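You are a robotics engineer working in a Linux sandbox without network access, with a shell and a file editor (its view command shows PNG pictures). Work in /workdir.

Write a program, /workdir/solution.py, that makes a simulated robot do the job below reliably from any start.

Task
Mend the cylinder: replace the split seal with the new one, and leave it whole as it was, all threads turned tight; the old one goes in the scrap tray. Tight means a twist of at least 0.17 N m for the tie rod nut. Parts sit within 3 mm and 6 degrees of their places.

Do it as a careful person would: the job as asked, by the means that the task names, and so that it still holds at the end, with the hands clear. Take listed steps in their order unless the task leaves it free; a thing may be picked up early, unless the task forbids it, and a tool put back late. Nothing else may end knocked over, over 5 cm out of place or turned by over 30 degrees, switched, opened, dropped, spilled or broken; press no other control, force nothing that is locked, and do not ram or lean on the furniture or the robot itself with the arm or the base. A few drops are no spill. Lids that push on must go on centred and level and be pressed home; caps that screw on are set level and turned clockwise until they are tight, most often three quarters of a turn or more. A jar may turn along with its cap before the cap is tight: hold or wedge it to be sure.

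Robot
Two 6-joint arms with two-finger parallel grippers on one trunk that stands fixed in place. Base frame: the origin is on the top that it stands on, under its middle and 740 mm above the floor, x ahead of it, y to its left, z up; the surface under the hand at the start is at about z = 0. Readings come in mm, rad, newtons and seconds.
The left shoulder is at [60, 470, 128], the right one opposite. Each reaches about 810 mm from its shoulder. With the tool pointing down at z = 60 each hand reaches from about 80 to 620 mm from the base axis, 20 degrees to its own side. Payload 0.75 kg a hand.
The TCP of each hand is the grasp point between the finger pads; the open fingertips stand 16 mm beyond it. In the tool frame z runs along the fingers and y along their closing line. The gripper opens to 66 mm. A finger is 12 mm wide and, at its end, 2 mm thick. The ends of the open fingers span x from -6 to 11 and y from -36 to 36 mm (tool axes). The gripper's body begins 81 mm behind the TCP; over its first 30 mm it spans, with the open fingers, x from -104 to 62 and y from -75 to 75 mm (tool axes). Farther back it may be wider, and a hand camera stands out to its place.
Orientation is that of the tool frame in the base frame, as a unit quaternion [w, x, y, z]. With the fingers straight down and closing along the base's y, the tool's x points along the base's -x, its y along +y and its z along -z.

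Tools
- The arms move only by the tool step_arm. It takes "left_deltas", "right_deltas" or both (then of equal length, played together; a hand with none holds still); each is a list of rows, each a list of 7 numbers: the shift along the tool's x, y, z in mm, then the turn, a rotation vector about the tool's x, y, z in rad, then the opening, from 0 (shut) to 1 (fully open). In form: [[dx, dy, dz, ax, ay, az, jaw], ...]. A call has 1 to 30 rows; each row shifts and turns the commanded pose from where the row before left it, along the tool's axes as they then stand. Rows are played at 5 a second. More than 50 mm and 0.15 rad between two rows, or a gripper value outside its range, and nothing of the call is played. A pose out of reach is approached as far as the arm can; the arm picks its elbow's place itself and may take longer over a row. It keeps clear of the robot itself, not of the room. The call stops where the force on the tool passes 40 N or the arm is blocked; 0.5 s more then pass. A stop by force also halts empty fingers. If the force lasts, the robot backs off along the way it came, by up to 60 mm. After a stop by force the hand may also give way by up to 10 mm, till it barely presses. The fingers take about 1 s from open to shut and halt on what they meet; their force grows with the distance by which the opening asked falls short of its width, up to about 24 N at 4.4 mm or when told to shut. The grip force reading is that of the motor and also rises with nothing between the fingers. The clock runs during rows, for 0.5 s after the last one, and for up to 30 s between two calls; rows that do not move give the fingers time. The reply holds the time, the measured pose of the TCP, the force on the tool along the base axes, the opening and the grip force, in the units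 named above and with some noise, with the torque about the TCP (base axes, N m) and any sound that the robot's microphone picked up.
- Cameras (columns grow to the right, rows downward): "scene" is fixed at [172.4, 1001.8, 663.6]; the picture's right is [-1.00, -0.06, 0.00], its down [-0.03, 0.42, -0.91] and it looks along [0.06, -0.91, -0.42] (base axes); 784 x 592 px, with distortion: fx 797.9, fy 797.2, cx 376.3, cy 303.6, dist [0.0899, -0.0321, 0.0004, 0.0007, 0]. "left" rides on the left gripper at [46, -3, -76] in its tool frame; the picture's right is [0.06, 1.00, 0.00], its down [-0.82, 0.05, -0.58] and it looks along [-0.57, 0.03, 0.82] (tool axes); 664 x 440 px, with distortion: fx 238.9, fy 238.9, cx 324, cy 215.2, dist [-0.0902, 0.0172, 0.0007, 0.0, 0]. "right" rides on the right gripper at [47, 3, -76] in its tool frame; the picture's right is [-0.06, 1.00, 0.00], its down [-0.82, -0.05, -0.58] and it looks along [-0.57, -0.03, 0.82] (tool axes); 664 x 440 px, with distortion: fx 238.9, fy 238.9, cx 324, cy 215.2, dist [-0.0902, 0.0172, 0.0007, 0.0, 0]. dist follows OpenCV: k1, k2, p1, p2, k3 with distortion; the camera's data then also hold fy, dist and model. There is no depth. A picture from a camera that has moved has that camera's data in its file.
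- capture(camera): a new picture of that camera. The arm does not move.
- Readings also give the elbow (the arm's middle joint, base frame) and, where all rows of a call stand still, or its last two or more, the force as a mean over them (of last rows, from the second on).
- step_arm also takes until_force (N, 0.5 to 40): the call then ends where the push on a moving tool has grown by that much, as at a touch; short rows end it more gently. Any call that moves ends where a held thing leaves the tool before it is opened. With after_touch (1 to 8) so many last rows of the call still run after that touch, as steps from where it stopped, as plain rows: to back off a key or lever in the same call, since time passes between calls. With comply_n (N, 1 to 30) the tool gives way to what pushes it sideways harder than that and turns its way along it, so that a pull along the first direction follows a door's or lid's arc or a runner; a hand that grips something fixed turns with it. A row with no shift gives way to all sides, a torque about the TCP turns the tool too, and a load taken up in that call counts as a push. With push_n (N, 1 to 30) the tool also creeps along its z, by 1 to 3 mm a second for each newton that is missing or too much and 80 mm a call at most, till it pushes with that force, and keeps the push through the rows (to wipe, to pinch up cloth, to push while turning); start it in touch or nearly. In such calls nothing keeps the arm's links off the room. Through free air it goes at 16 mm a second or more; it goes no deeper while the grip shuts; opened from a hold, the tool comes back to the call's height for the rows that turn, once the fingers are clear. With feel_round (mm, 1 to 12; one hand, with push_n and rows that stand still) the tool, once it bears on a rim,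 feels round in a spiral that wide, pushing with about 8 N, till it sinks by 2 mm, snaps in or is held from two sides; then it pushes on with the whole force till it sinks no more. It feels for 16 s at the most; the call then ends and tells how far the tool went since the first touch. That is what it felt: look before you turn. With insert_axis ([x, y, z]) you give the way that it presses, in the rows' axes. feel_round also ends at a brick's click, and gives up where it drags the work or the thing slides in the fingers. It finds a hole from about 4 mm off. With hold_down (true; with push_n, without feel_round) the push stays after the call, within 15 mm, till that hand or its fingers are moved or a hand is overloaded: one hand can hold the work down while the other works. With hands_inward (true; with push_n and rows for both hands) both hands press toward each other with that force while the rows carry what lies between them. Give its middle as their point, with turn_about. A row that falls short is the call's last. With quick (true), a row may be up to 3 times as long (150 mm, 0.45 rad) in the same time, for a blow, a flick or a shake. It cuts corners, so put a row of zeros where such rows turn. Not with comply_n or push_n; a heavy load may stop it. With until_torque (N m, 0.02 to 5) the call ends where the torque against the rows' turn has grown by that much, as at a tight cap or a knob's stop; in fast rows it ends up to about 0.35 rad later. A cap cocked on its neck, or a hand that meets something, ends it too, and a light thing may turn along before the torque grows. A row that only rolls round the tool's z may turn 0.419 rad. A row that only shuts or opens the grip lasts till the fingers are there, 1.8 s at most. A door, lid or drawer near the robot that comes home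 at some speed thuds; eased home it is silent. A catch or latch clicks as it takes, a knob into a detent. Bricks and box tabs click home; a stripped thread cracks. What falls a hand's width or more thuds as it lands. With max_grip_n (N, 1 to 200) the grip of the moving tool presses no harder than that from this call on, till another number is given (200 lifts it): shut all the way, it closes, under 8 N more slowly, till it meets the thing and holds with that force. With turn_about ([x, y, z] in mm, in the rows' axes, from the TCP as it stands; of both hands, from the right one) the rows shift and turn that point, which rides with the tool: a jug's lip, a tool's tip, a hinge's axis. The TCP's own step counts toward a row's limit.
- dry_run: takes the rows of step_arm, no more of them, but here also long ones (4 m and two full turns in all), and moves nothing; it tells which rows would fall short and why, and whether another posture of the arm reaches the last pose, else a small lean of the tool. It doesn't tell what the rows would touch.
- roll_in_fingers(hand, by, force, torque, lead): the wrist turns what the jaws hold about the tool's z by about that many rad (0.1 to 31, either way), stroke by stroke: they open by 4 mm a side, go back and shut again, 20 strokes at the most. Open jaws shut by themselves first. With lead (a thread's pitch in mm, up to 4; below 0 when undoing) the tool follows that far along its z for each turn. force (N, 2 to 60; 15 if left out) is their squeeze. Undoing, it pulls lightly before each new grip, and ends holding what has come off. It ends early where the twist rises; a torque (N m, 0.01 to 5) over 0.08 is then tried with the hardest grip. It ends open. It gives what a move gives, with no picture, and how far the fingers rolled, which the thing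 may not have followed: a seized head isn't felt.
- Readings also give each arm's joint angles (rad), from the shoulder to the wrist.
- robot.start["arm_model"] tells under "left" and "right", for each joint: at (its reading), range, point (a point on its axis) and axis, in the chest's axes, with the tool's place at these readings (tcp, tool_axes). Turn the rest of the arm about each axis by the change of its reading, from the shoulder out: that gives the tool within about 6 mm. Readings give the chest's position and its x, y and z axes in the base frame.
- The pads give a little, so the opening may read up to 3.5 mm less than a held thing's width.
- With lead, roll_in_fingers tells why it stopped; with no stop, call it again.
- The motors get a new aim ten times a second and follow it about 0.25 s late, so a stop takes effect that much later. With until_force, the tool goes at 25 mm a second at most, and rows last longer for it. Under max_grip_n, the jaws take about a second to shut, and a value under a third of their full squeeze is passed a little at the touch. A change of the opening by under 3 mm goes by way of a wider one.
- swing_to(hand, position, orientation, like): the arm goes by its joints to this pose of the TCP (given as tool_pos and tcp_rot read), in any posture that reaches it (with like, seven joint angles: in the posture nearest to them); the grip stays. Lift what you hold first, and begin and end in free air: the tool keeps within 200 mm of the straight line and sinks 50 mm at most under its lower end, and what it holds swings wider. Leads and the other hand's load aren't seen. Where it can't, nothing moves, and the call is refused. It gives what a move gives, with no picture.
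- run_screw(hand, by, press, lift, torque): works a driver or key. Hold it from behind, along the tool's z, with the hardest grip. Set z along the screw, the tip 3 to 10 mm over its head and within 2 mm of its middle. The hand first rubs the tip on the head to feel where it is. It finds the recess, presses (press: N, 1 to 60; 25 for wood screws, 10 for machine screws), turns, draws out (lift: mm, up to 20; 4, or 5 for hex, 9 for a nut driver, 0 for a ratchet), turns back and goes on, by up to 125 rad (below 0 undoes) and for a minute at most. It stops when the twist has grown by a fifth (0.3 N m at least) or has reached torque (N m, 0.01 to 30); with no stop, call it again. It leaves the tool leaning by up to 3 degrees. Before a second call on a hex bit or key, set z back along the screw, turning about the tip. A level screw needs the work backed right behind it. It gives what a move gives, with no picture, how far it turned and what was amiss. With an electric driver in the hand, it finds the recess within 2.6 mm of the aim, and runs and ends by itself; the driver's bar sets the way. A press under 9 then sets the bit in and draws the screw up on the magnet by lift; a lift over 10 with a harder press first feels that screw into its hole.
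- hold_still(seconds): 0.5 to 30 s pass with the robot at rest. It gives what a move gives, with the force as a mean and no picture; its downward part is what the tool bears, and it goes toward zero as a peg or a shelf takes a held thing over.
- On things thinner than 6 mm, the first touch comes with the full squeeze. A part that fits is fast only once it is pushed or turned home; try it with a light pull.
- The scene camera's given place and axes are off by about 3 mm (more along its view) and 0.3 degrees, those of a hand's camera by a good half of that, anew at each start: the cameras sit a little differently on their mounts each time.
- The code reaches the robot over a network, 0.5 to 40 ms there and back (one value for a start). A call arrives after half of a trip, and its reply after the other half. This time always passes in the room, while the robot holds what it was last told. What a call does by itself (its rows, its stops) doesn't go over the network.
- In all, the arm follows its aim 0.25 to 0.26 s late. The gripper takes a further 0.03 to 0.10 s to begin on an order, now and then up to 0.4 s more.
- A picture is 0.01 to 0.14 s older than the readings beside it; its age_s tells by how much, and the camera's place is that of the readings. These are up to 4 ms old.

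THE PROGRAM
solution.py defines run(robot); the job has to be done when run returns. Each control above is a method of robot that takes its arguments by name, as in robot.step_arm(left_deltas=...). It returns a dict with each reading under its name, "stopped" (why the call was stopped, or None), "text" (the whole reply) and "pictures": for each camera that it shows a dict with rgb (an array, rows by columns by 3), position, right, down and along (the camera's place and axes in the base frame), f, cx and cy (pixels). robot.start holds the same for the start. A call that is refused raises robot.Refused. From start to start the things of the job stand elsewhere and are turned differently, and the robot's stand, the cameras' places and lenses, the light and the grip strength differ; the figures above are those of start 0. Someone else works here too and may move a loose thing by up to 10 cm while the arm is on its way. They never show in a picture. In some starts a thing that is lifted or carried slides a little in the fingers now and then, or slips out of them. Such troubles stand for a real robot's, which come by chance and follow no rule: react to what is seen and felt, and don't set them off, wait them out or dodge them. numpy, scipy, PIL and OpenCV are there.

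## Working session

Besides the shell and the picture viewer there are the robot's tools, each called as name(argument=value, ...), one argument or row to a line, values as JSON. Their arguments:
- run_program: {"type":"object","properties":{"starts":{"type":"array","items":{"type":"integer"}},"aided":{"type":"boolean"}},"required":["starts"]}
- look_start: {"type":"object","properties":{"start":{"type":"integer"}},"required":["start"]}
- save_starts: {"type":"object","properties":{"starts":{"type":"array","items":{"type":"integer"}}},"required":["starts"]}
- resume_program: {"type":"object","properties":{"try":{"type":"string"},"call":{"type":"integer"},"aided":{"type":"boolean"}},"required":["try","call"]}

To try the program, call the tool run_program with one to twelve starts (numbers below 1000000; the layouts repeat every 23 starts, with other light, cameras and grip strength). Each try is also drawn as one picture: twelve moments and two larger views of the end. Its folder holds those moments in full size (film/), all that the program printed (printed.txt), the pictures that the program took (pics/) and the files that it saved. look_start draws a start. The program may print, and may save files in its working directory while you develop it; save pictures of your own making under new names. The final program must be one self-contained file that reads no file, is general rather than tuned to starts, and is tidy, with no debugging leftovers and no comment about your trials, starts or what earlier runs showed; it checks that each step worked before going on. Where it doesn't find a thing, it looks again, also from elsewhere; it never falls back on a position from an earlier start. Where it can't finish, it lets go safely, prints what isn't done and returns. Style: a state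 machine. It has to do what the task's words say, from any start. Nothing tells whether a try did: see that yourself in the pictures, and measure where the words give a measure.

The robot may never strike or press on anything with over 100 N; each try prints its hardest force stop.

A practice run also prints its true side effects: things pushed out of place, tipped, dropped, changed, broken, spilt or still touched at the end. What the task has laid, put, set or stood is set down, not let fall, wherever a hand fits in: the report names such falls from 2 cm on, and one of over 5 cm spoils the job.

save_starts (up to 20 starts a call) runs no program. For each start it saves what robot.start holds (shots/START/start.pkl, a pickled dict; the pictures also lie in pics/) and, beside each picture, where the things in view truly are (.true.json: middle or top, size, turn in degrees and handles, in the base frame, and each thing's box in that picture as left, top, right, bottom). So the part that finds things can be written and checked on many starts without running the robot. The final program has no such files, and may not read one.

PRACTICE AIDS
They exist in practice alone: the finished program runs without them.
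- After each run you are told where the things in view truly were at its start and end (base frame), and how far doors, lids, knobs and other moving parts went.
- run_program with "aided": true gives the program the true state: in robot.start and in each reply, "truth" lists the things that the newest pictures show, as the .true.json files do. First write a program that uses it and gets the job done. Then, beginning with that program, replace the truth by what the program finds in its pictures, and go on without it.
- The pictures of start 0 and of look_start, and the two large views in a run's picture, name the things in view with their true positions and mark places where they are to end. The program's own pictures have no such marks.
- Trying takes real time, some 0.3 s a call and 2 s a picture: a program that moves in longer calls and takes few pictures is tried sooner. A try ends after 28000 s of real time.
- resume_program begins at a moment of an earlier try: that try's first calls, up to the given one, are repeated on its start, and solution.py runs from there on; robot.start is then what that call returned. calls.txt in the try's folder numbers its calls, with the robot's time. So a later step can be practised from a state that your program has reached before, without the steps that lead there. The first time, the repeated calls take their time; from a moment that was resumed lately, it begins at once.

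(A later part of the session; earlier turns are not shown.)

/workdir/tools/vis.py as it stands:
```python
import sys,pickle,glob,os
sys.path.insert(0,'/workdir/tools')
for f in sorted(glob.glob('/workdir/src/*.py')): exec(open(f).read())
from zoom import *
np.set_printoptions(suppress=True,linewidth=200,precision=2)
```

run_program(
  starts=[51,69,70,71,72,73,75,76,77,78,79,80],
  aided=true,
)

```text
start 51: the program ran to its end; ended at 1431 s after 806 calls; force stops 0; side effects: none; picture: runs/024_start51/film.png
truly, at the start (base frame, mm): piston rod middle [243.0, -100.0, 98.0], turned -90.0 degrees; new seal middle [356.0, -78.0, 7.0], turned -105.0 degrees; cylinder barrel middle [243.0, -100.0, 74.0], turned -90.0 degrees; cylinder head middle [237.0, -100.0, 129.0], turned -90.0 degrees; tie rod nut middle [215.0, -72.0, 143.0], turned -90.0 degrees; tie rod nut middle [271.0, -72.0, 143.0], turned -90.0 degrees; tie rod nut middle [215.0, -128.0, 143.0], turned -90.0 degrees; tie rod nut middle [271.0, -128.0, 143.0], turned -90.0 degrees; scrap tray top [230.0, -348.0, 4.0], turned -153.0 degrees; scrap tray middle [230.0, -348.0, 11.0], turned -153.0 degrees; bellows cup middle [348.0, 445.0, 15.0], turned -90.0 degrees; bellows cup middle [348.0, 510.0, 15.0], turned -90.0 degrees; brass stem nut middle [278.0, 445.0, 7.0], turned -90.0 degrees; brass stem nut middle [278.0, 510.0, 7.0], turned -90.0 degrees; backing plate middle [206.0, 450.0, 16.0], turned -90.0 degrees; bellows cup middle [348.0, 380.0, 15.0], turned -90.0 degrees
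truly, at the end (base frame, mm): piston rod middle [243.0, -100.0, 98.0], turned -90.0 degrees; new seal middle [243.0, -100.0, 57.0], turned 29.0 degrees; cylinder barrel middle [243.0, -100.0, 74.0], turned -90.0 degrees; cylinder head middle [237.0, -99.0, 130.0], turned -90.0 degrees; tie rod nut middle [215.0, -72.0, 143.0], turned 139.0 degrees; tie rod nut middle [271.0, -72.0, 143.0], turned -7.0 degrees; tie rod nut middle [215.0, -128.0, 143.0], turned -154.0 degrees; tie rod nut middle [271.0, -128.0, 143.0], turned -173.0 degrees; split seal middle [227.0, -342.0, 11.0], turned 75.0 degrees; scrap tray top [230.0, -347.0, 4.0], turned -153.0 degrees; backing plate middle [206.0, 450.0, 16.0], turned -90.0 degrees; brass stem nut middle [278.0, 380.0, 7.0], turned -90.0 degrees; brass stem nut middle [278.0, 445.0, 7.0], turned -90.0 degrees; scrap tray middle [230.0, -347.0, 11.0], turned -153.0 degrees; plate rest middle [206.0, 450.0, 6.0], turned -90.0 degrees; bellows cup middle [348.0, 380.0, 15.0], turned -90.0 degrees
Setback: the third nut is not as it was last seen.
The cylinder has its new seal and is whole and tight; the split seal is in the scrap tray.

start 69: the program ran to its end; ended at 1394 s after 806 calls; force stops 0; side effects: none; picture: runs/024_start69/film.png
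truly, at the start (base frame, mm): piston rod middle [243.0, 0.0, 98.0], turned -90.0 degrees; new seal middle [122.0, -71.0, 7.0], turned -128.0 degrees; cylinder barrel middle [243.0, 0.0, 74.0], turned -90.0 degrees; cylinder head middle [237.0, 0.0, 129.0], turned -90.0 degrees; tie rod nut middle [215.0, 28.0, 143.0], turned -90.0 degrees; tie rod nut middle [271.0, 28.0, 143.0], turned -90.0 degrees; tie rod nut middle [215.0, -28.0, 143.0], turned -90.0 degrees; tie rod nut middle [271.0, -28.0, 143.0], turned -90.0 degrees; scrap tray top [262.0, -176.0, 4.0], turned -56.0 degrees; scrap tray middle [262.0, -176.0, 11.0], turned -56.0 degrees; yellow-capped suction cup middle [68.0, -230.0, 22.0], turned -80.0 degrees; leaflet middle [571.0, -73.0, 133.0], turned -101.0 degrees
truly, at the end (base frame, mm): piston rod middle [243.0, 0.0, 98.0], turned -91.0 degrees; cylinder barrel middle [243.0, 0.0, 74.0], turned -89.0 degrees; cylinder head middle [237.0, 0.0, 129.0], turned -91.0 degrees; tie rod nut middle [215.0, 28.0, 143.0], turned 176.0 degrees; tie rod nut middle [271.0, 28.0, 143.0], turned 91.0 degrees; tie rod nut middle [215.0, -28.0, 143.0], turned -162.0 degrees; tie rod nut middle [271.0, -28.0, 143.0], turned 177.0 degrees; split seal middle [259.0, -176.0, 11.0], turned -121.0 degrees; scrap tray top [262.0, -176.0, 4.0], turned -56.0 degrees; brass stem nut middle [278.0, 480.0, 7.0], turned -90.0 degrees; bellows cup middle [348.0, 480.0, 15.0], turned -90.0 degrees; backing plate middle [206.0, 550.0, 16.0], turned -90.0 degrees; brass stem nut middle [278.0, 545.0, 7.0], turned -90.0 degrees; plate rest middle [206.0, 550.0, 6.0], turned -90.0 degrees; bellows cup middle [348.0, 545.0, 15.0], turned -90.0 degrees; brass stem nut middle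 [278.0, 610.0, 7.0], turned -90.0 degrees
Setback: the barrel is not as it was last seen.
Setback: the barrel is not as it was last seen.
The cylinder has its new seal and is whole and tight; the split seal is in the scrap tray.

start 70: the program ran to its end; ended at 1345 s after 782 calls; force stops 0; side effects: none; picture: runs/024_start70/film.png
truly, at the start (base frame, mm): piston rod middle [243.0, -100.0, 98.0], turned -90.0 degrees; new seal middle [131.0, -213.0, 7.0], turned 105.0 degrees; cylinder barrel middle [243.0, -100.0, 74.0], turned -90.0 degrees; cylinder head middle [237.0, -100.0, 129.0], turned -90.0 degrees; tie rod nut middle [215.0, -72.0, 143.0], turned -90.0 degrees; tie rod nut middle [271.0, -72.0, 143.0], turned -90.0 degrees; tie rod nut middle [215.0, -128.0, 143.0], turned -90.0 degrees; tie rod nut middle [271.0, -128.0, 143.0], turned -90.0 degrees; scrap tray top [243.0, -390.0, 4.0], turned -90.0 degrees; bellows cup middle [348.0, 445.0, 15.0], turned -90.0 degrees; scrap tray middle [243.0, -390.0, 11.0], turned -90.0 degrees; bellows cup middle [348.0, 510.0, 15.0], turned -90.0 degrees; brass stem nut middle [278.0, 445.0, 7.0], turned -90.0 degrees; brass stem nut middle [278.0, 510.0, 7.0], turned -90.0 degrees; backing plate middle [206.0, 450.0, 16.0], turned -90.0 degrees; bellows cup middle [348.0, 380.0, 15.0], turned -90.0 degrees
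truly, at the end (base frame, mm): piston rod middle [243.0, -100.0, 98.0], turned -90.0 degrees; new seal middle [243.0, -100.0, 57.0], turned -61.0 degrees; cylinder barrel middle [243.0, -100.0, 74.0], turned -91.0 degrees; cylinder head middle [237.0, -100.0, 129.0], turned -90.0 degrees; tie rod nut middle [215.0, -72.0, 143.0], turned 180.0 degrees; tie rod nut middle [271.0, -72.0, 143.0], turned 179.0 degrees; tie rod nut middle [215.0, -128.0, 143.0], turned 171.0 degrees; tie rod nut middle [271.0, -128.0, 143.0], turned -170.0 degrees; split seal middle [237.0, -390.0, 11.0], turned 72.0 degrees; scrap tray top [243.0, -390.0, 4.0], turned -90.0 degrees; backing plate middle [206.0, 450.0, 16.0], turned -90.0 degrees; scrap tray middle [243.0, -390.0, 11.0], turned -90.0 degrees; brass stem nut middle [278.0, 380.0, 7.0], turned -90.0 degrees; brass stem nut middle [278.0, 445.0, 7.0], turned -90.0 degrees; plate rest middle [206.0, 450.0, 6.0], turned -90.0 degrees; bellows cup middle [348.0, 380.0, 15.0], turned -90.0 degrees
Setback: the barrel is not as it was last seen.
The cylinder has its new seal and is whole and tight; the split seal is in the scrap tray.

start 71: the program ran to its end; ended at 1379 s after 800 calls; force stops 0; side effects: none; picture: runs/024_start71/film.png
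truly, at the start (base frame, mm): piston rod middle [243.0, -100.0, 98.0], turned -90.0 degrees; new seal middle [183.0, 10.0, 7.0], turned 108.0 degrees; cylinder barrel middle [243.0, -100.0, 74.0], turned -90.0 degrees; cylinder head middle [237.0, -100.0, 129.0], turned -90.0 degrees; tie rod nut middle [215.0, -72.0, 143.0], turned -90.0 degrees; tie rod nut middle [271.0, -72.0, 143.0], turned -90.0 degrees; tie rod nut middle [215.0, -128.0, 143.0], turned -90.0 degrees; tie rod nut middle [271.0, -128.0, 143.0], turned -90.0 degrees; scrap tray top [206.0, -347.0, 4.0], turned 132.0 degrees; bellows cup middle [348.0, 445.0, 15.0], turned -90.0 degrees; bellows cup middle [348.0, 510.0, 15.0], turned -90.0 degrees; brass stem nut middle [278.0, 445.0, 7.0], turned -90.0 degrees; brass stem nut middle [278.0, 510.0, 7.0], turned -90.0 degrees; backing plate middle [206.0, 450.0, 16.0], turned -90.0 degrees; bellows cup middle [348.0, 380.0, 15.0], turned -90.0 degrees; brass stem nut middle [278.0, 380.0, 7.0], turned -90.0 degrees
truly, at the end (base frame, mm): piston rod middle [243.0, -100.0, 98.0], turned -90.0 degrees; new seal middle [243.0, -100.0, 57.0], turned 123.0 degrees; cylinder barrel middle [243.0, -100.0, 74.0], turned -106.0 degrees; cylinder head middle [237.0, -100.0, 130.0], turned -90.0 degrees; tie rod nut middle [215.0, -72.0, 143.0], turned -177.0 degrees; tie rod nut middle [271.0, -72.0, 143.0], turned 137.0 degrees; tie rod nut middle [215.0, -128.0, 143.0], turned -141.0 degrees; tie rod nut middle [271.0, -128.0, 143.0], turned 177.0 degrees; split seal middle [206.0, -345.0, 11.0], turned 74.0 degrees; scrap tray top [206.0, -347.0, 4.0], turned 132.0 degrees; backing plate middle [206.0, 450.0, 16.0], turned -90.0 degrees;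 brass stem nut middle [278.0, 380.0, 7.0], turned -90.0 degrees; brass stem nut middle [278.0, 445.0, 7.0], turned -90.0 degrees; plate rest middle [206.0, 450.0, 6.0], turned -90.0 degrees; bellows cup middle [348.0, 380.0, 15.0], turned -90.0 degrees; bellows cup middle [348.0, 445.0, 15.0], turned -90.0 degrees
The cylinder has its new seal and is whole and tight; the split seal is in the scrap tray.

start 72: the program ran to its end; ended at 1383 s after 783 calls; force stops 0; side effects: none; picture: runs/024_start72/film.png
truly, at the start (base frame, mm): piston rod middle [243.0, 0.0, 98.0], turned -90.0 degrees; new seal middle [76.0, -81.0, 7.0], turned 63.0 degrees; cylinder barrel middle [243.0, 0.0, 74.0], turned -90.0 degrees; cylinder head middle [237.0, 0.0, 129.0], turned -90.0 degrees; tie rod nut middle [215.0, 28.0, 143.0], turned -90.0 degrees; tie rod nut middle [271.0, 28.0, 143.0], turned -90.0 degrees; tie rod nut middle [215.0, -28.0, 143.0], turned -90.0 degrees; tie rod nut middle [271.0, -28.0, 143.0], turned -90.0 degrees; scrap tray top [243.0, -290.0, 4.0], turned -90.0 degrees; leaflet middle [537.0, 103.0, 133.0], turned -89.0 degrees; scrap tray middle [243.0, -290.0, 11.0], turned -90.0 degrees; yellow-capped suction cup middle [68.0, -230.0, 22.0], turned -80.0 degrees
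truly, at the end (base frame, mm): piston rod middle [243.0, 0.0, 98.0], turned -91.0 degrees; cylinder barrel middle [243.0, 0.0, 74.0], turned -90.0 degrees; cylinder head middle [237.0, 0.0, 130.0], turned -91.0 degrees; tie rod nut middle [215.0, 28.0, 143.0], turned -150.0 degrees; tie rod nut middle [271.0, 28.0, 143.0], turned 148.0 degrees; tie rod nut middle [215.0, -28.0, 143.0], turned -48.0 degrees; tie rod nut middle [271.0, -28.0, 143.0], turned 117.0 degrees; split seal middle [247.0, -292.0, 11.0], turned 89.0 degrees; scrap tray top [243.0, -290.0, 4.0], turned -90.0 degrees; brass stem nut middle [278.0, 480.0, 7.0], turned -90.0 degrees; bellows cup middle [348.0, 480.0, 15.0], turned -90.0 degrees; scrap tray middle [243.0, -290.0, 11.0], turned -90.0 degrees; backing plate middle [206.0, 550.0, 16.0], turned -90.0 degrees; brass stem nut middle [278.0, 545.0, 7.0], turned -90.0 degrees; bellows cup middle [348.0, 545.0, 15.0], turned -90.0 degrees; plate rest middle [206.0, 550.0, 6.0], turned -90.0 degrees
The cylinder has its new seal and is whole and tight; the split seal is in the scrap tray.

start 73: the program ran to its end; ended at 1437 s after 824 calls; force stops 0; side effects: none; picture: runs/024_start73/film.png
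truly, at the start (base frame, mm): piston rod middle [243.0, 0.0, 98.0], turned -90.0 degrees; new seal middle [311.0, -159.0, 7.0], turned 177.0 degrees; cylinder barrel middle [243.0, 0.0, 74.0], turned -90.0 degrees; cylinder head middle [237.0, 0.0, 129.0], turned -90.0 degrees; tie rod nut middle [215.0, 28.0, 143.0], turned -90.0 degrees; tie rod nut middle [271.0, 28.0, 143.0], turned -90.0 degrees; tie rod nut middle [215.0, -28.0, 143.0], turned -90.0 degrees; tie rod nut middle [271.0, -28.0, 143.0], turned -90.0 degrees; scrap tray top [180.0, -187.0, 4.0], turned 7.0 degrees; scrap tray middle [180.0, -187.0, 11.0], turned 7.0 degrees; leaflet middle [517.0, -71.0, 133.0], turned -70.0 degrees; yellow-capped suction cup middle [68.0, -230.0, 22.0], turned -80.0 degrees
truly, at the end (base frame, mm): piston rod middle [243.0, 0.0, 98.0], turned -90.0 degrees; cylinder barrel middle [243.0, 0.0, 74.0], turned -9.0 degrees; cylinder head middle [237.0, 0.0, 129.0], turned -90.0 degrees; tie rod nut middle [215.0, 28.0, 143.0], turned -165.0 degrees; tie rod nut middle [271.0, 28.0, 143.0], turned 59.0 degrees; tie rod nut middle [215.0, -28.0, 143.0], turned -146.0 degrees; tie rod nut middle [271.0, -28.0, 143.0], turned 171.0 degrees; split seal middle [175.0, -188.0, 11.0], turned -61.0 degrees; scrap tray top [180.0, -187.0, 4.0], turned 7.0 degrees; brass stem nut middle [278.0, 480.0, 7.0], turned -90.0 degrees; bellows cup middle [348.0, 480.0, 15.0], turned -90.0 degrees; backing plate middle [206.0, 550.0, 16.0], turned -90.0 degrees; brass stem nut middle [278.0, 545.0, 7.0], turned -90.0 degrees; plate rest middle [206.0, 550.0, 6.0], turned -90.0 degrees; bellows cup middle [348.0, 545.0, 15.0], turned -90.0 degrees; brass stem nut middle [278.0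, 610.0, 7.0], turned -90.0 degrees
The cylinder has its new seal and is whole and tight; the split seal is in the scrap tray.

start 75: the program ran to its end; ended at 1467 s after 857 calls; force stops 0; side effects: none; picture: runs/024_start75/film.png
truly, at the start (base frame, mm): piston rod middle [243.0, -100.0, 98.0], turned -90.0 degrees; new seal middle [76.0, -134.0, 7.0], turned -179.0 degrees; cylinder barrel middle [243.0, -100.0, 74.0], turned -90.0 degrees; cylinder head middle [237.0, -100.0, 129.0], turned -90.0 degrees; tie rod nut middle [215.0, -72.0, 143.0], turned -90.0 degrees; tie rod nut middle [271.0, -72.0, 143.0], turned -90.0 degrees; tie rod nut middle [215.0, -128.0, 143.0], turned -90.0 degrees; tie rod nut middle [271.0, -128.0, 143.0], turned -90.0 degrees; scrap tray top [209.0, -294.0, 4.0], turned 169.0 degrees; bellows cup middle [348.0, 445.0, 15.0], turned -90.0 degrees; bellows cup middle [348.0, 510.0, 15.0], turned -90.0 degrees; brass stem nut middle [278.0, 445.0, 7.0], turned -90.0 degrees; brass stem nut middle [278.0, 510.0, 7.0], turned -90.0 degrees; backing plate middle [206.0, 450.0, 16.0], turned -90.0 degrees; bellows cup middle [348.0, 380.0, 15.0], turned -90.0 degrees; brass stem nut middle [278.0, 380.0, 7.0], turned -90.0 degrees
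truly, at the end (base frame, mm): piston rod middle [243.0, -100.0, 98.0], turned -90.0 degrees; new seal middle [243.0, -100.0, 57.0], turned 13.0 degrees; cylinder barrel middle [243.0, -100.0, 74.0], turned -91.0 degrees; cylinder head middle [237.0, -100.0, 129.0], turned -90.0 degrees; tie rod nut middle [215.0, -72.0, 143.0], turned -171.0 degrees; tie rod nut middle [271.0, -72.0, 143.0], turned 129.0 degrees; tie rod nut middle [215.0, -128.0, 143.0], turned -163.0 degrees; tie rod nut middle [271.0, -128.0, 143.0], turned 162.0 degrees; split seal middle [214.0, -294.0, 11.0], turned -92.0 degrees; scrap tray top [209.0, -294.0, 4.0], turned 169.0 degrees; backing plate middle [206.0, 450.0, 16.0], turned -90.0 degrees; brass stem nut middle [278.0, 380.0, 7.0], turned -90.0 degrees; brass stem nut middle [278.0, 445.0, 7.0], turned -90.0 degrees; plate rest middle [206.0, 450.0, 6.0], turned -90.0 degrees; bellows cup middle [348.0, 380.0, 15.0], turned -90.0 degrees; bellows cup middle [348.0, 445.0, 15.0], turned -90.0 degrees
Setback: the head has left the fingers.
The cylinder has its new seal and is whole and tight; the split seal is in the scrap tray.

start 76: the program ran to its end; ended at 1399 s after 797 calls; force stops 1, the hardest at 45 N; side effects: none; picture: runs/024_start76/film.png
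truly, at the start (base frame, mm): piston rod middle [243.0, -100.0, 98.0], turned -90.0 degrees; new seal middle [135.0, -40.0, 7.0], turned 106.0 degrees; cylinder barrel middle [243.0, -100.0, 74.0], turned -90.0 degrees; cylinder head middle [237.0, -100.0, 129.0], turned -90.0 degrees; tie rod nut middle [215.0, -72.0, 143.0], turned -90.0 degrees; tie rod nut middle [271.0, -72.0, 143.0], turned -90.0 degrees; tie rod nut middle [215.0, -128.0, 143.0], turned -90.0 degrees; tie rod nut middle [271.0, -128.0, 143.0], turned -90.0 degrees; scrap tray top [203.0, -309.0, 4.0], turned -122.0 degrees; bellows cup middle [348.0, 445.0, 15.0], turned -90.0 degrees; bellows cup middle [348.0, 510.0, 15.0], turned -90.0 degrees; brass stem nut middle [278.0, 445.0, 7.0], turned -90.0 degrees; brass stem nut middle [278.0, 510.0, 7.0], turned -90.0 degrees; backing plate middle [206.0, 450.0, 16.0], turned -90.0 degrees; bellows cup middle [348.0, 380.0, 15.0], turned -90.0 degrees; brass stem nut middle [278.0, 380.0, 7.0], turned -90.0 degrees
truly, at the end (base frame, mm): piston rod middle [243.0, -100.0, 98.0], turned -90.0 degrees; new seal middle [243.0, -100.0, 57.0], turned 153.0 degrees; cylinder barrel middle [243.0, -100.0, 74.0], turned -90.0 degrees; cylinder head middle [237.0, -100.0, 129.0], turned -90.0 degrees; tie rod nut middle [215.0, -72.0, 143.0], turned -8.0 degrees; tie rod nut middle [271.0, -72.0, 143.0], turned 126.0 degrees; tie rod nut middle [215.0, -128.0, 143.0], turned -164.0 degrees; tie rod nut middle [271.0, -128.0, 143.0], turned 179.0 degrees; split seal middle [199.0, -309.0, 11.0], turned 88.0 degrees; scrap tray top [203.0, -309.0, 4.0], turned -122.0 degrees; backing plate middle [206.0, 450.0, 16.0], turned -90.0 degrees;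 brass stem nut middle [278.0, 380.0, 7.0], turned -90.0 degrees; brass stem nut middle [278.0, 445.0, 7.0], turned -90.0 degrees; plate rest middle [206.0, 450.0, 6.0], turned -90.0 degrees; bellows cup middle [348.0, 380.0, 15.0], turned -90.0 degrees; bellows cup middle [348.0, 445.0, 15.0], turned -90.0 degrees
Setback: stopped in row 13 (right hand): the force on the tool passed its limit at 45 N (the readings are from after the stop); the commanded pose is now the measured one.
The cylinder has its new seal and is whole and tight; the split seal is in the scrap tray.

start 77: the program ran to its end; ended at 1570 s after 884 calls; force stops 0; side effects: none; picture: runs/024_start77/film.png
truly, at the start (base frame, mm): piston rod middle [243.0, -100.0, 98.0], turned -90.0 degrees; new seal middle [102.0, -105.0, 7.0], turned -154.0 degrees; cylinder barrel middle [243.0, -100.0, 74.0], turned -90.0 degrees; cylinder head middle [237.0, -100.0, 129.0], turned -90.0 degrees; tie rod nut middle [215.0, -72.0, 143.0], turned -90.0 degrees; tie rod nut middle [271.0, -72.0, 143.0], turned -90.0 degrees; tie rod nut middle [215.0, -128.0, 143.0], turned -90.0 degrees; tie rod nut middle [271.0, -128.0, 143.0], turned -90.0 degrees; scrap tray top [243.0, -390.0, 4.0], turned -90.0 degrees; bellows cup middle [348.0, 445.0, 15.0], turned -90.0 degrees; bellows cup middle [348.0, 510.0, 15.0], turned -90.0 degrees; brass stem nut middle [278.0, 445.0, 7.0], turned -90.0 degrees; brass stem nut middle [278.0, 510.0, 7.0], turned -90.0 degrees; backing plate middle [206.0, 450.0, 16.0], turned -90.0 degrees; bellows cup middle [348.0, 380.0, 15.0], turned -90.0 degrees; brass stem nut middle [278.0, 380.0, 7.0], turned -90.0 degrees
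truly, at the end (base frame, mm): piston rod middle [243.0, -100.0, 98.0], turned -90.0 degrees; cylinder barrel middle [243.0, -100.0, 74.0], turned -90.0 degrees; cylinder head middle [237.0, -100.0, 129.0], turned -90.0 degrees; tie rod nut middle [215.0, -72.0, 143.0], turned -152.0 degrees; tie rod nut middle [271.0, -72.0, 143.0], turned 85.0 degrees; tie rod nut middle [215.0, -128.0, 143.0], turned 179.0 degrees; tie rod nut middle [271.0, -128.0, 143.0], turned 104.0 degrees; split seal middle [247.0, -392.0, 11.0], turned -107.0 degrees; scrap tray top [243.0, -390.0, 4.0], turned -90.0 degrees; scrap tray middle [243.0, -390.0, 11.0], turned -90.0 degrees; backing plate middle [206.0, 450.0, 16.0], turned -90.0 degrees; brass stem nut middle [278.0, 380.0, 7.0], turned -90.0 degrees; brass stem nut middle [278.0, 445.0, 7.0], turned -90.0 degrees; plate rest middle [206.0, 450.0, 6.0], turned -90.0 degrees; bellows cup middle [348.0, 380.0, 15.0], turned -90.0 degrees; bellows cup middle [348.0, 445.0, 15.0], turned -90.0 degrees
Setback: stopped in row 7 (right hand): the held thing left the tool; the commanded pose is now the measured one.
Setback: the first nut is not as it was last seen.
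Setback: stopped in row 9 (right hand): the held thing left the tool; the commanded pose is now the measured one.
The cylinder has its new seal and is whole and tight; the split seal is in the scrap tray.

start 78: the program ran to its end; ended at 1363 s after 802 calls; force stops 0; side effects: none; picture: runs/024_start78/film.png
truly, at the start (base frame, mm): piston rod middle [243.0, -100.0, 98.0], turned -90.0 degrees; new seal middle [59.0, -147.0, 7.0], turned -18.0 degrees; cylinder barrel middle [243.0, -100.0, 74.0], turned -90.0 degrees; cylinder head middle [237.0, -100.0, 129.0], turned -90.0 degrees; tie rod nut middle [215.0, -72.0, 143.0], turned -90.0 degrees; tie rod nut middle [271.0, -72.0, 143.0], turned -90.0 degrees; tie rod nut middle [215.0, -128.0, 143.0], turned -90.0 degrees; tie rod nut middle [271.0, -128.0, 143.0], turned -90.0 degrees; scrap tray top [243.0, -390.0, 4.0], turned -90.0 degrees; bellows cup middle [348.0, 445.0, 15.0], turned -90.0 degrees; bellows cup middle [348.0, 510.0, 15.0], turned -90.0 degrees; scrap tray middle [243.0, -390.0, 11.0], turned -90.0 degrees; bellows cup middle [348.0, 380.0, 15.0], turned -90.0 degrees; brass stem nut middle [278.0, 445.0, 7.0], turned -90.0 degrees; brass stem nut middle [278.0, 510.0, 7.0], turned -90.0 degrees; brass stem nut middle [278.0, 380.0, 7.0], turned -90.0 degrees
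truly, at the end (base frame, mm): piston rod middle [243.0, -100.0, 98.0], turned -90.0 degrees; cylinder barrel middle [243.0, -100.0, 74.0], turned -90.0 degrees; cylinder head middle [237.0, -99.0, 129.0], turned -90.0 degrees; tie rod nut middle [215.0, -72.0, 143.0], turned -175.0 degrees; tie rod nut middle [271.0, -72.0, 143.0], turned 147.0 degrees; tie rod nut middle [215.0, -128.0, 143.0], turned -148.0 degrees; tie rod nut middle [271.0, -128.0, 143.0], turned -160.0 degrees; split seal middle [242.0, -388.0, 11.0], turned 60.0 degrees; scrap tray top [243.0, -390.0, 4.0], turned -90.0 degrees; backing plate middle [206.0, 450.0, 16.0], turned -90.0 degrees; brass stem nut middle [278.0, 380.0, 7.0], turned -90.0 degrees; brass stem nut middle [278.0, 445.0, 7.0], turned -90.0 degrees; scrap tray middle [243.0, -390.0, 11.0], turned -90.0 degrees; plate rest middle [206.0, 450.0, 6.0], turned -90.0 degrees; bellows cup middle [348.0, 380.0, 15.0], turned -90.0 degrees; bellows cup middle [348.0, 445.0, 15.0], turned -90.0 degrees
The cylinder has its new seal and is whole and tight; the split seal is in the scrap tray.

start 79: the program ran to its end; ended at 1484 s after 874 calls; force stops 0; side effects: none; picture: runs/024_start79/film.png
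truly, at the start (base frame, mm): piston rod middle [243.0, 0.0, 98.0], turned -90.0 degrees; new seal middle [132.0, -129.0, 7.0], turned -86.0 degrees; cylinder barrel middle [243.0, 0.0, 74.0], turned -90.0 degrees; cylinder head middle [237.0, 0.0, 129.0], turned -90.0 degrees; tie rod nut middle [215.0, 28.0, 143.0], turned -90.0 degrees; tie rod nut middle [271.0, 28.0, 143.0], turned -90.0 degrees; tie rod nut middle [215.0, -28.0, 143.0], turned -90.0 degrees; tie rod nut middle [271.0, -28.0, 143.0], turned -90.0 degrees; scrap tray top [243.0, -290.0, 4.0], turned -90.0 degrees; scrap tray middle [243.0, -290.0, 11.0], turned -90.0 degrees; leaflet middle [510.0, 6.0, 133.0], turned -93.0 degrees
truly, at the end (base frame, mm): piston rod middle [243.0, 0.0, 98.0], turned -90.0 degrees; cylinder barrel middle [243.0, 0.0, 74.0], turned -100.0 degrees; cylinder head middle [237.0, 0.0, 129.0], turned -90.0 degrees; tie rod nut middle [215.0, 28.0, 143.0], turned 52.0 degrees; tie rod nut middle [271.0, 28.0, 143.0], turned 164.0 degrees; tie rod nut middle [215.0, -28.0, 143.0], turned -149.0 degrees; tie rod nut middle [271.0, -28.0, 143.0], turned 128.0 degrees; split seal middle [247.0, -291.0, 11.0], turned 86.0 degrees; scrap tray top [243.0, -290.0, 4.0], turned -90.0 degrees; brass stem nut middle [278.0, 480.0, 7.0], turned -90.0 degrees; bellows cup middle [348.0, 480.0, 15.0], turned -90.0 degrees; scrap tray middle [243.0, -290.0, 11.0], turned -90.0 degrees; backing plate middle [206.0, 550.0, 16.0], turned -90.0 degrees; brass stem nut middle [278.0, 545.0, 7.0], turned -90.0 degrees; plate rest middle [206.0, 550.0, 6.0], turned -90.0 degrees; bellows cup middle [348.0, 545.0, 15.0], turned -90.0 degrees
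Setback: stopped in row 4 (left hand): the held thing left the tool; the commanded pose is now the measured one.
The cylinder has its new seal and is whole and tight; the split seal is in the scrap tray.

start 80: the program ran to its end; ended at 1666 s after 952 calls; force stops 0; side effects: none; picture: runs/024_start80/film.png
truly, at the start (base frame, mm): piston rod middle [243.0, 0.0, 98.0], turned -90.0 degrees; new seal middle [108.0, -55.0, 7.0], turned -174.0 degrees; cylinder barrel middle [243.0, 0.0, 74.0], turned -90.0 degrees; cylinder head middle [237.0, 0.0, 129.0], turned -90.0 degrees; tie rod nut middle [215.0, 28.0, 143.0], turned -90.0 degrees; tie rod nut middle [271.0, 28.0, 143.0], turned -90.0 degrees; tie rod nut middle [215.0, -28.0, 143.0], turned -90.0 degrees; tie rod nut middle [271.0, -28.0, 143.0], turned -90.0 degrees; scrap tray top [286.0, -146.0, 4.0], turned 92.0 degrees; scrap tray middle [286.0, -146.0, 11.0], turned 92.0 degrees; leaflet middle [531.0, 74.0, 133.0], turned -74.0 degrees; yellow-capped suction cup middle [68.0, -230.0, 22.0], turned -80.0 degrees
truly, at the end (base frame, mm): piston rod middle [243.0, 0.0, 98.0], turned -89.0 degrees; cylinder barrel middle [243.0, 0.0, 74.0], turned -90.0 degrees; cylinder head middle [237.0, 0.0, 130.0], turned -90.0 degrees; tie rod nut middle [215.0, 28.0, 143.0], turned 143.0 degrees; tie rod nut middle [271.0, 28.0, 143.0], turned 12.0 degrees; tie rod nut middle [215.0, -28.0, 143.0], turned -36.0 degrees; tie rod nut middle [271.0, -28.0, 143.0], turned -170.0 degrees; split seal middle [279.0, -147.0, 11.0], turned 133.0 degrees; scrap tray top [286.0, -146.0, 4.0], turned 92.0 degrees; brass stem nut middle [278.0, 480.0, 7.0], turned -90.0 degrees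; bellows cup middle [348.0, 480.0, 15.0], turned -90.0 degrees; backing plate middle [206.0, 550.0, 16.0], turned -90.0 degrees; brass stem nut middle [278.0, 545.0, 7.0], turned -90.0 degrees; plate rest middle [206.0, 550.0, 6.0], turned -90.0 degrees; bellows cup middle [348.0, 545.0, 15.0], turned -90.0 degrees; brass stem nut middle [278.0, 610.0, 7.0], turned -90.0 degrees
Setback: the first nut has left the fingers.
Setback: the first nut is not as it was last seen.
Setback: the second nut is not as it was last seen.
Setback: stopped in row 7 (right hand): the held thing left the tool; the commanded pose is now the measured one.
Setback: the fourth nut is not as it was last seen.
The cylinder has its new seal and is whole and tight; the split seal is in the scrap tray.
```

```bash
cd /workdir; cp -r src /tmp/src_024; grep -n "force on the tool" -B12 -A22 runs/024_start76/log.txt | cut -c1-230
```

```text
258-  travel r 403 405 [243.3 -99.4 239. ] heading 63 q [1.08, 0.0, 1.54, 0.05, 1.38, 0.09] miss [-1.6 -2.5  3.6]
259-  sight 406 r 0.85/388 0.70/198 fix [-0.1  0.  -0.2 -0.1  0.  -0.1] at [ 241.6 -101.9  242.3] load [ 241.5 -102.5  201.3   -0.3    0.1] slid [-0.   0.1  0.1 -0.1  0.   0.1] [([235.0, -103.0], [201.0, 241.0], -90.0, 0)]
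260-  sight 408 r 0.84/388 0.74/198 fix [-0.   0.2 -0.1  0.   0.   0. ] at [243.9 -98.8 218. ] load [243.5 -99.5 177.    0.    0.2] slid [ 0.  0. -0. -0.  0.  0.] [([238.0, -100.0], [177.0, 216.0], -90.0, 0)]
261-  settle True 4 [ 0.3 -0.5  1.2  0.3 -0.3  0. ]
262-  move 413 z 203.0 miss [-0.8  0.2  0.3  0.4  0.   0.3] F [0.1 1.9 2.5]
263-  move 414 z 206.0 miss [ 0.6 -0.1 -1.5  0.  -0.1 -0.1] F [ -5.6 -11.3  -9. ]
264-  sight 415 r 0.83/387 0.78/199 fix [-0.1 -0.   0.1  0.   0.   0. ] at [243.7 -99.5 204.6] load [ 243.5 -100.1  163.5   -0.3    0.1] slid [ 0.1 -0.  -0.   0.1  0.1 -0. ] [([238.0, -100.0], [164.0, 203.0], -90.0, 0)]
265-  settle True 0 [ 0.5 -0.1 -1.5 -0.1 -0.1 -0.1]
266-  move 416 z 188.0 miss [-0.1  1.2 -0.9  0.  -0.1  0.2] F [0.1 1.9 4.4]
267-  move 417 z 185.5 miss [ 0.3  0.  -1.5  0.1  0.1  0.1] F [ 5.3 12.8  1. ]
268-  sight 418 r 0.83/388 0.75/194 fix [ 0.2 -0.  -0.1  0.  -0.1 -0. ] at [243.7 -99.4 184. ] load [243.5 -99.9 142.9  -0.1   0.2] slid [-0.  -0.  -0.  -0.  -0.1 -0. ] [([238.0, -100.0], [143.0, 183.0], -90.0, 0)]
269-  settle True 0 [ 0.5  0.1 -1.6  0.2 -0.   0.1]
270:   ! 419 ['stopped in row 13 (right hand): the force on the tool passed its limit at 45 N (the readings are from after the stop); the commanded pose is now the m']
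271-  move 419 z 146.5 miss [ 0.1  0.1 30.4  2.7 -1.2 -0.4] F [-1.6 -2.4 -2.9]
272:   PRINT Setback: stopped in row 13 (right hand): the force on the tool passed its limit at 45 N (the readings are from after the stop); the commanded pose is now the measured one.
273-   FAILED -> RECOVER
274-== RECOVER head call 419 t 807.2 cpu 163
275-== LIFT head call 420 t 808.0 cpu 163
276-  move 421 z 200.0 miss [ 0.4  0.1 -4.2 -0.8  0.2  0. ] F [ -5.2 -11.8  -9.4]
277-  sight 422 r 0.84/388 0.81/165 fix [-0.1 -0.1 -0.1 -0.   0.  -0. ] at [243.5 -99.4 195.8] load [ 242.4 -102.1  154.8   -0.1    3.7] slid [ 1.6 -0.1 -0.4  0.1  2.9 -0.5] [([237.0, -101.0], [152.0, 197.0], -90.0, 4)]
278-  move 423 z 235.1 miss [ 0.5  0.5 -7.6 -1.1  0.8 -0.2] F [ -0.6  -0.3 -10.7]
279-  sight 424 r 0.81/388 0.69/178 fix [ 0.   0.  -0.1  0.  -0.   0. ] at [243.6 -99.2 227.4] load [ 243.  -100.2  186.3   -0.2    1.2] slid [-0.1  0.  -0.  -0.  -0.1 -0. ] [([237.0, -100.0], [186.0, 227.0], -90.0, 1)]
280-== PARK head call 424 t 812.5 cpu 164
281-  travel r 424 426 [ 326.4 -551.2   66.1] heading -16 q [-0.32, -0.24, 2.45, 0.07, 0.66, 0.04] miss [-1.5  0.3 -3.9]
282-  sight 427 r 0.89/388 0.00/0 fix [0. 0. 0. 0. 0. 0.] at [ 324.9 -550.9   62.2] load [ 324.1 -550.8   21.1  -77.5    0.7] slid [ 0.  -0.  -0.   0.1  0.  -0.1] [([324.0, -543.0], [21.0, 61.0], -167.0, 1)]
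283-  move 428 z 36.2 miss [ 3.2  0.8  4.5 -0.1 -0.9 -0. ] F [-0.5  0.6 20.2]
284-  sight 432 r 0.00/0 fix [0. 0. 0. 0. 0. 0.] at [ 329.5 -553.1   88.4]
285-  standing head True 0.88/336 [ 330.  -549.3   -0.3  -77.     0. ] [([330.0, -542.0], [0.0, 39.0], -167.0, 0)] 2
286-== FETCH head call 432 t 829.6 cpu 167
287-  travel r 433 434 [ 330.9 -549.5   99.2] heading -16 q [-0.31, -0.27, 2.34, 0.07, 0.86, 0.06] miss [-0.   0.3 -0.7]
288-  sight 435 r 0.00/0 fix [0. 0. 0. 0. 0. 0.] at [ 330.9 -549.2   98.6]
289-  standing head True 0.88/326 [ 330.  -549.2   -0.3  -77.1    0. ] [([330.0, -542.0], [0.0, 39.0], -167.0, 0)] 2
290-  sight 437 r 0.00/0 fix [0. 0. 0. 0. 0. 0.] at [ 330.4 -549.1   64.5]
291-  standing head True 0.89/399 [ 330.1 -549.1   -0.2  -77.1    0. ] [([330.0, -542.0], [0.0, 39.0], -167.0, 0)] 2
292-  settle True 0 [-0.5  0.2  0.2 -0.2 -0.2  0.3]
293-  move 438 z 42.3 miss [-0.2 -0.9 -0.9  0.1  0.2 -0. ] F [2.2 1.  6.1]
294-  settle True 1 [-0.4 -0.1 -1.5  0.2  0.2 -0.2]
```

```bash
cd /workdir && for s in 75 77 79 80; do echo "#### $s"; grep -n "PRINT.*left the" -B5 -A9 runs/024_start$s/log.txt | grep -v "PRINT\|FAILED" | sed -E 's/( [0-9]+){8,}/ .../' | cut -c1-200; done
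```

```text
#### 75
270-  move 447 z 43.0 miss [ 0.1  0.6 -0.6 -0.   0.1  0.1] F [ 1.  -0.8  6.9]
271-  settle True 0 [ 0.   0.6 -0.6 -0.   0.1  0.1]
272-  take 449 28.4 24.3 [3.2 0.  9.3]
273-== LIFT head call 449 t 843.1 cpu 174
274-  sight 451 r  fix [0. 0. 0. 0. 0. 0.] at [ 331.3 -500.3   83.7] load [ 330.6 -500.4   41.8  -63.1    0.4] slid [0. 0. 0. 0. 0. 0.] [([331.0, -495.0], [0.0, 39.0], -151.0, 0)]
277-== RECOVER head call 451 t 844.9 cpu 174
278-   ! 452 ['stopped in row 1 (right hand): the held thing left the tool; the commanded pose is now the measured one']
279-  move 456 z 84.1 miss [-0.   0.1 -0.   0.   0.   0. ] F [ 0.8 -0.3 -1.2]
280-== SEARCH head call 456 t 849.4 cpu 174
281-  travel r 456 457 [ 270.9 -494.6  270. ] heading -6 q [-0.16, -0.49, 1.89, 0.06, 1.73, -0.06] miss [-2.5 -1.3  0.7]
282-  sight 458 r 0.90/105 fix [ 0.1 -0.1  0.1  0.   0.  -0. ] at [ 268.5 -496.   270.8]
283-  standing head True 0.78/187 0.27/161 0.25/167 [ 333.9 -502.    -0.1  -61.2    0. ] [([331.0, -495.0], [0.0, 39.0], -151.0, 0)] 2
284-== FETCH head call 458 t 852.4 cpu 182
#### 77
28-== LIFT first nut call 65 t 159.6 cpu 75
29-  move 66 z 194.8 miss [ 1.5  0.1  1.9  0.  -0.   0.3] F [-0.1 -1.5 -6.8]
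30-  sight 67 r ....85/408 fix [-0.4 -0.3 -0.2 -0.1  0.1  0. ] at [272.7 -71.7 196.5] load [272.5 -71.6 169.    0.4   1.9] slid [ 0.7 -0.2 -1.3  0.2 -1.8  0. ] [([273.0, -71.0], [168.0, 191.0], 29.0, 
31-== PARK first nut call 67 t 161.2 cpu 76
32-   ! 68 ['heard: thud', 'stopped in row 7 (right hand): the held thing left the tool; the commanded pose is now the measured one']
35-== RECOVER first nut call 68 t 168.9 cpu 81
36-  move 73 z 205.0 miss [-0.2 -0.  -0.3 -0.   0.   0. ] F [-2.5 -5.4 -5. ]
37-== SEARCH first nut call 73 t 173.2 cpu 81
38-  travel r 73 74 [ 254.9 -128.4  270. ] heading 60 q [1.05, 0.13, 1.27, 0.01, 1.75, -0.03] miss [-1.2  0.1 -2.3]
39-  sight 75 r 0.86/351 fix [-0.1 -0.3 -0.2  0.2 -0.1 -0. ] at [ 253.6 -128.6  267.6]
40-  mounted first nut 0.00/33 0.15/33 0.14/36 False rise -110.0 [-0.   0.1  7.4 -0.  -0.   0. ] [([271.0, -128.0], [132.0, 154.0], -90.0, 0)] [([243.0, -100.0], [22.0, 174.0], -90.0, 0)]
41-  standing first nut False ....54/13 [285.  -76.5  22.  -21.5 180. ] [([271.0, -128.0], [132.0, 154.0], -90.0, 0)] None
42-  travel r 75 76 [ 374.5 -120.8  270. ] heading 48 q [0.83, 0.46, 0.78, 0.02, 1.91, -0.02] miss [-0.7 -1.2  0.2]
--
443-  take 691 21.0 33.1 [-0.3 -0.  10.5]
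444-== LIFT fourth nut call 691 t 1281.2 cpu 228
445-  sight 693 r ....82/201 fix [0.1 0.  0.1 0.  0.2 0. ] at [ 317.8 -237.8   67.8] load [ 318.2 -237.7   40.1 -178.5    0.3] slid [-0.3 -0.2  0.3  0.  -0.5  0. ] [([317.0, -237.0], [40.0, 62.0], -14
446-== FIT fourth nut call 693 t 1283.0 cpu 230
447-   ! 694 ['stopped in row 9 (right hand): the held thing left the tool; the commanded pose is now the measured one']
450-== RECOVER fourth nut call 694 t 1287.6 cpu 231
451-  move 699 z 171.8 miss [-0.  0. -0.  0. -0. -0.] F [-0.7 -0.6  0.3]
452-== SEARCH fourth nut call 699 t 1292.3 cpu 231
453-  travel r 699 700 [ 274.4 -277.6  270. ] heading 41 q [0.73, -0.22, 1.69, 0.02, 1.69, -0.02] miss [-1.1  1.5 -4.7]
454-  sight 701 r 0.84/205 fix [-0.4 -0.   0.  -0.  -0.   0.1] at [ 272.9 -276.2  265.3]
455-  standing fourth nut True ....00/0 [ 374.7 -294.9   10.9  141.6   90. ] [([365.0, -288.0], [0.0, 22.0], -133.0, 90)] None
456-== FETCH fourth nut call 701 t 1294.3 cpu 235
457-  travel r 702 703 [ 367.4 -284.7   79.8] heading 52 q [0.53, 0.13, 1.94, 0.02, 1.09, -0.4] miss [ 0.1 -1.1 -5. ]
#### 79
76-  roll 170 -5.70 5.68 M -0.01 w 22.1 g 21.1 [224.9  17.1 170.3]
77-  roll 175 -5.70 5.69 M -0.08 w 21.3 g 21.4 [224.7  17.4 171.7]
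78-  take 177 21.3 21.2 [-0.6  0.  15.7]
79-   ! 178 ['stopped in row 4 (left hand): the held thing left the tool; the commanded pose is now the measured one']
80-  move 178 z 182.7 miss [-0.7 -1.3  0.7 -0.4 -0.1 -0. ] F [-0.8  3.1 -2.8]
83-== RECOVER third nut call 178 t 370.1 cpu 90
84-  move 183 z 205.0 miss [ 0.3 -0.3 -1.9  0.3 -0.  -0. ] F [-4.6 14.7 -6.7]
85-== SEARCH third nut call 183 t 374.8 cpu 90
86-  travel l 183 185 [193.7  82.8 270. ] heading -70 q [1.26, 0.2, 1.17, -0.02, 1.76, -0.02] miss [ 0.  -0.1  3.2]
87-  sight 186 l 0.81/365 fix [ 0.1  0.3 -0.4  0.   0.   0.1] at [193.9  83.  272.8]
88-  mounted third nut 1.00/33 1.00/33 1.00/33 True rise 5.5 [ 0.1 -1.1  5.5  0.3 -0.  -0. ] [([215.0, 28.0], [139.0, 161.0], -86.0, 0)] [([243.0, 0.0], [22.0, 174.0], -90.0, 0)]
89-== UNSCREW third nut call 186 t 382.4 cpu 91
90-  travel l 187 188 [214.9  27.9 205. ] heading -70 q [1.25, 0.4, 1.09, -0.02, 1.63, -0.02] miss [ 1.2 -2.6  2.6]
#### 80
284-  move 459 z 27.4 miss [-0.1 -0.6 -1.1  0.2 -0.   0.1] F [ 1.2 -0.8  4.7]
285-  settle True 0 [-0.1 -0.6 -1.1  0.2 -0.   0.1]
286-  take 461 21.1 29.8 [-1.6  0.   9.3]
287-== LIFT first nut call 461 t 839.7 cpu 154
288-  sight 463 l  fix [0. 0. 0. 0. 0. 0.] at [252.3 136.9  65.2] load [252.7 138.6  39.  -90.    0.4] slid [0. 0. 0. 0. 0. 0.] [([271.0, 119.0], [-3.0, 25.0], -139.0, 90)]
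291-== RECOVER first nut call 463 t 841.4 cpu 154
292-   ! 464 ['stopped in row 1 (left hand): the held thing left the tool; the commanded pose is now the measured one']
293-  move 468 z 70.0 miss [-0.4  1.  -2.2  0.3  0.2  0. ] F [ 1.2 -0.9 -6.6]
294-== SEARCH first nut call 468 t 845.8 cpu 154
295-  travel l 468 469 [222.1 190.2 270. ] heading -59 q [1.02, -0.11, 1.54, 0.03, 1.72, -0.03] miss [0.9 0.9 3.3]
296-  sight 470 l 0.86/189 fix [-0.3  0.  -0.2  0.2  0.  -0.1] at [222.6 191.1 273.1]
297-  standing first nut True ....17/24 [271.6 118.3  22.1   0.  180. ] [([271.0, 119.0], [-3.0, 25.0], -139.0, 90)] None
298-== FETCH first nut call 470 t 852.1 cpu 159
--
478-  move 762 z 26.9 miss [ 0.7 -1.2 -0.5  0.1 -0.1 -0.1] F [0.5 0.9 6.3]
479-  settle True 2 [-0.3 -0.1 -0.6  0.   0.1 -0.1]
480-  take 766 21.0 30.0 [-0.1 -0.   9.5]
481-== LIFT fourth nut call 766 t 1384.4 cpu 223
482-   ! 767 ['stopped in row 7 (right hand): the held thing left the tool; the commanded pose is now the measured one']
485-== RECOVER fourth nut call 767 t 1386.6 cpu 223
486-  move 772 z 70.0 miss [-1.  -0.3 -1.  -0.2  0.3 -0.1] F [ 0.4  0.3 -8.2]
487-== SEARCH fourth nut call 772 t 1390.8 cpu 223
488-  travel r 772 773 [ 219.4 -326.9  270. ] heading 41 q [0.73, -0.5, 1.9, 0.04, 1.71, 0.03] miss [-1.5 -1.  -0.2]
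489-  sight 774 r 0.00/0 fix [0. 0. 0. 0. 0. 0.] at [ 217.9 -327.9  269.8]
490-  standing fourth nut True ....11/19 [ 266.  -285.1   21.7    0.   179.9] [([263.0, -286.0], [0.0, 22.0], -176.0, 0)] None
491-== FETCH fourth nut call 774 t 1393.5 cpu 227
492-  travel r 775 776 [ 270.4 -289.5   77.3] heading 135 q [0.18, 0.22, 2.17, 0.8, 1.45, -2.53] miss [ 0.8  0.8 -1.5]
```

```bash
cd /workdir && cat dev/drops.py; grep -n "==" runs/024_start70/log.txt | cut -c1-60 | awk '{printf "%s | ", $0} END {print ""}' | sed -E 's/[0-9]+:== //g; s/ t [0-9.]+ cpu [0-9]+//g'; cat tools/ov.py
```

```text
SCENES={26:'bio',29:'bno',27:'oin',28:'nob'}
def drop(job):
    arm=job.cell.arm; arm.relax(); arm.set_jaw(arm.opening+9); arm.set_jaw(0)
def machine(job,state,until):
    for _ in range(60):
        if state in until or state in (State.DONE,State.FINISH,State.GIVE_UP): break
        state=job.step(state)
    return state
def invert(job,nut):
    cell=job.cell; pl=job.planner; arm=cell.arm; room=cell.room()
    spot,h=next((s,h) for s in pl.free_spots(nut,room) for h in arm.bearing(pose(s))+np.array([0,.5,-.5,1,-1]) if all(strain(arm,T,raised(T,70))+crowding(room,T,40)<2.5 for T in (nut.grip(pose(s),h,t) for t in (LEAN_BACK,0,LEAN_ON))))
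    P,F,L=Planner.parking,Planner.fetching,Part.lowered_on
    Planner.parking=lambda *a:(spot,h); Planner.fetching=lambda *a:Grip(0,arm,h,LEAN_BACK)
    job.step(State.PARK)
    Part.lowered_on=lambda s,sp,hh,t=None:L(s,sp,hh,LEAN_ON)
    for _ in range(2):
        nut.where=Where.ON_BENCH; machine(job,State.FETCH,[State.LIFT]); job.step(State.LIFT); job.step(State.PARK)
    Planner.parking,Planner.fetching,Part.lowered_on=P,F,L
    for tilt,z in ((.5,60),(.5,25),(0,25),(-.3,40),(0,60)):
        cell.travel(raised(nut.grip(pose(spot),h,tilt),z)); cell.sight()
    nut.where=Where.LOST
def run(robot):
    global R
    register(); R=Spy(robot); job=Job(R); cell=job.cell; S=int(os.getcwd().split('start')[-1]); rng=np.random.default_rng(S)
    machine(job,State.SURVEY,[State.PARK]); nut=job.part; scenes=SCENES[S]
    cell.fixtures.add(apply(job.new_seal.pose,job.new_seal.hull)); job.old_seal.where=Where.SCRAPPED; job.new_seal.where=Where.MOUNTED; job.new_seal.pose=job.new_seal.home
    for k,scene in enumerate(scenes):
        log(f'#### cycle {k} {scene} call {R.n}'); job.failures=[]
        if scene=='b':
            spot,heading=job.planner.parking(nut)
            for _ in range(30):
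                T=nut.lowered_on(spot+Z*rng.uniform(30,45),heading+rng.uniform(-1.2,1.2),rng.choice([-.55,.5,.7,.9]))
                if strain(cell.arm,T)<2.5 and cell.route(T): cell.travel(T); break
        if scene=='n':
            a=rng.uniform(0,6.28); cell.travel(nut.lowered_on(cell.cylinder[:3,3]+[70*np.cos(a),70*np.sin(a),165],yaw_of(cell.arm.tool)))
        if scene=='o': cell.arm.move(pose([*rng.normal(0,2.5,2),0])@cell.arm.tool)
        if scene=='i': invert(job,nut); state=machine(job,State.CHOOSE,[State.SCREW])
        else: drop(job); state=machine(job,State.LIFT,[State.SCREW])
        log(f'#### end {k} {scene} {state.name} call {R.n} failures {len(job.failures)}',R.true('nut',nut.home[:3,3]))
        if state is not State.SCREW: break
        if k<len(scenes)-1: job.step(State.GRIP); job.step(State.LIFT)
    else: machine(job,State.SCREW,[State.TIGHTEN])
    log('END',R.n,R.t,time.process_time())
SURVEY None call 0 | UNSCREW first nut call 17 | LIFT first nut call 66 | PARK first nut call 68 | UNSCREW second nut call 76 | LIFT second nut call 120 | PARK second nut call 122 | UNSCREW third nut call 130 | LIFT third nut call 176 | PARK third nut call 178 | UNSCREW fourth nut call 186 | LIFT fourth nut call 232 | PARK fourth nut call 234 | GRIP head call 242 | LIFT head call 254 | PARK head call 260 | GRIP barrel call 267 | LIFT barrel call 286 | PARK barrel call 292 | GRIP split seal call 299 | LIFT split seal call 310 | SCRAP split seal call 316 | FETCH new seal call 324 | LIFT new seal call 332 | FIT new seal call 334 | FETCH barrel call 356 | FETCH barrel call 359 | LIFT barrel call 371 | FIT barrel call 373 | FETCH head call 395 | LIFT head call 405 | FIT head call 407 | FETCH first nut call 430 | LIFT first nut call 445 | FIT first nut call 447 | SCREW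 first nut call 456 | FETCH second nut call 500 | LIFT second nut call 513 | FIT second nut call 515 | SCREW second nut call 531 | FETCH third nut call 570 | LIFT third nut call 580 | FIT third nut call 582 | SCREW third nut call 591 | FETCH fourth nut call 631 | LIFT fourth nut call 642 | FIT fourth nut call 644 | SCREW fourth nut call 655 | TIGHTEN first nut call 694 | TIGHTEN second nut call 714 | TIGHTEN third nut call 736 | TIGHTEN fourth nut call 758 | FINISH fourth nut call 781 | 
from vis import *
def load(run,n):
    pic,cam,tool,op,C,parts,truth=pickle.load(open(f'/workdir/runs/{run}/view{n}.pkl','rb'))
    pic['rgb']=cv2.imdecode(pic['rgb'],1)
    v=View(pic); v.camera=cam; Fingers(op).hide(v,tool); return v,tool,C,parts,truth
def draw(v,bodies,box=(0,0,664,440),sc=1,gamma=.7):
    d=[(v.project(apply(T,visible_edges(v,S,T,[b for b in bodies if b[0] is not S])[:,:3])),c) for (S,T),c in zip(bodies,[(0,0,255),(0,255,0),(255,0,255),(255,255,0)]*3)]
    return zoom(v.rgb,box,sc,gamma,0,d)
if __name__=='__main__':
    ims=[]
    for a in sys.argv[2:]:
        if '_' in a: run=a; continue
        v=load(run,a)[0]; ims.append(cv2.putText(zoom(v.rgb,(0,0,664,440),float(sys.argv[1]),.7,0),a,(5,15),0,.5,(0,255,255)))
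    tile(ims,2 if len(ims)<5 else 3,'/workdir/v/a.png')
```

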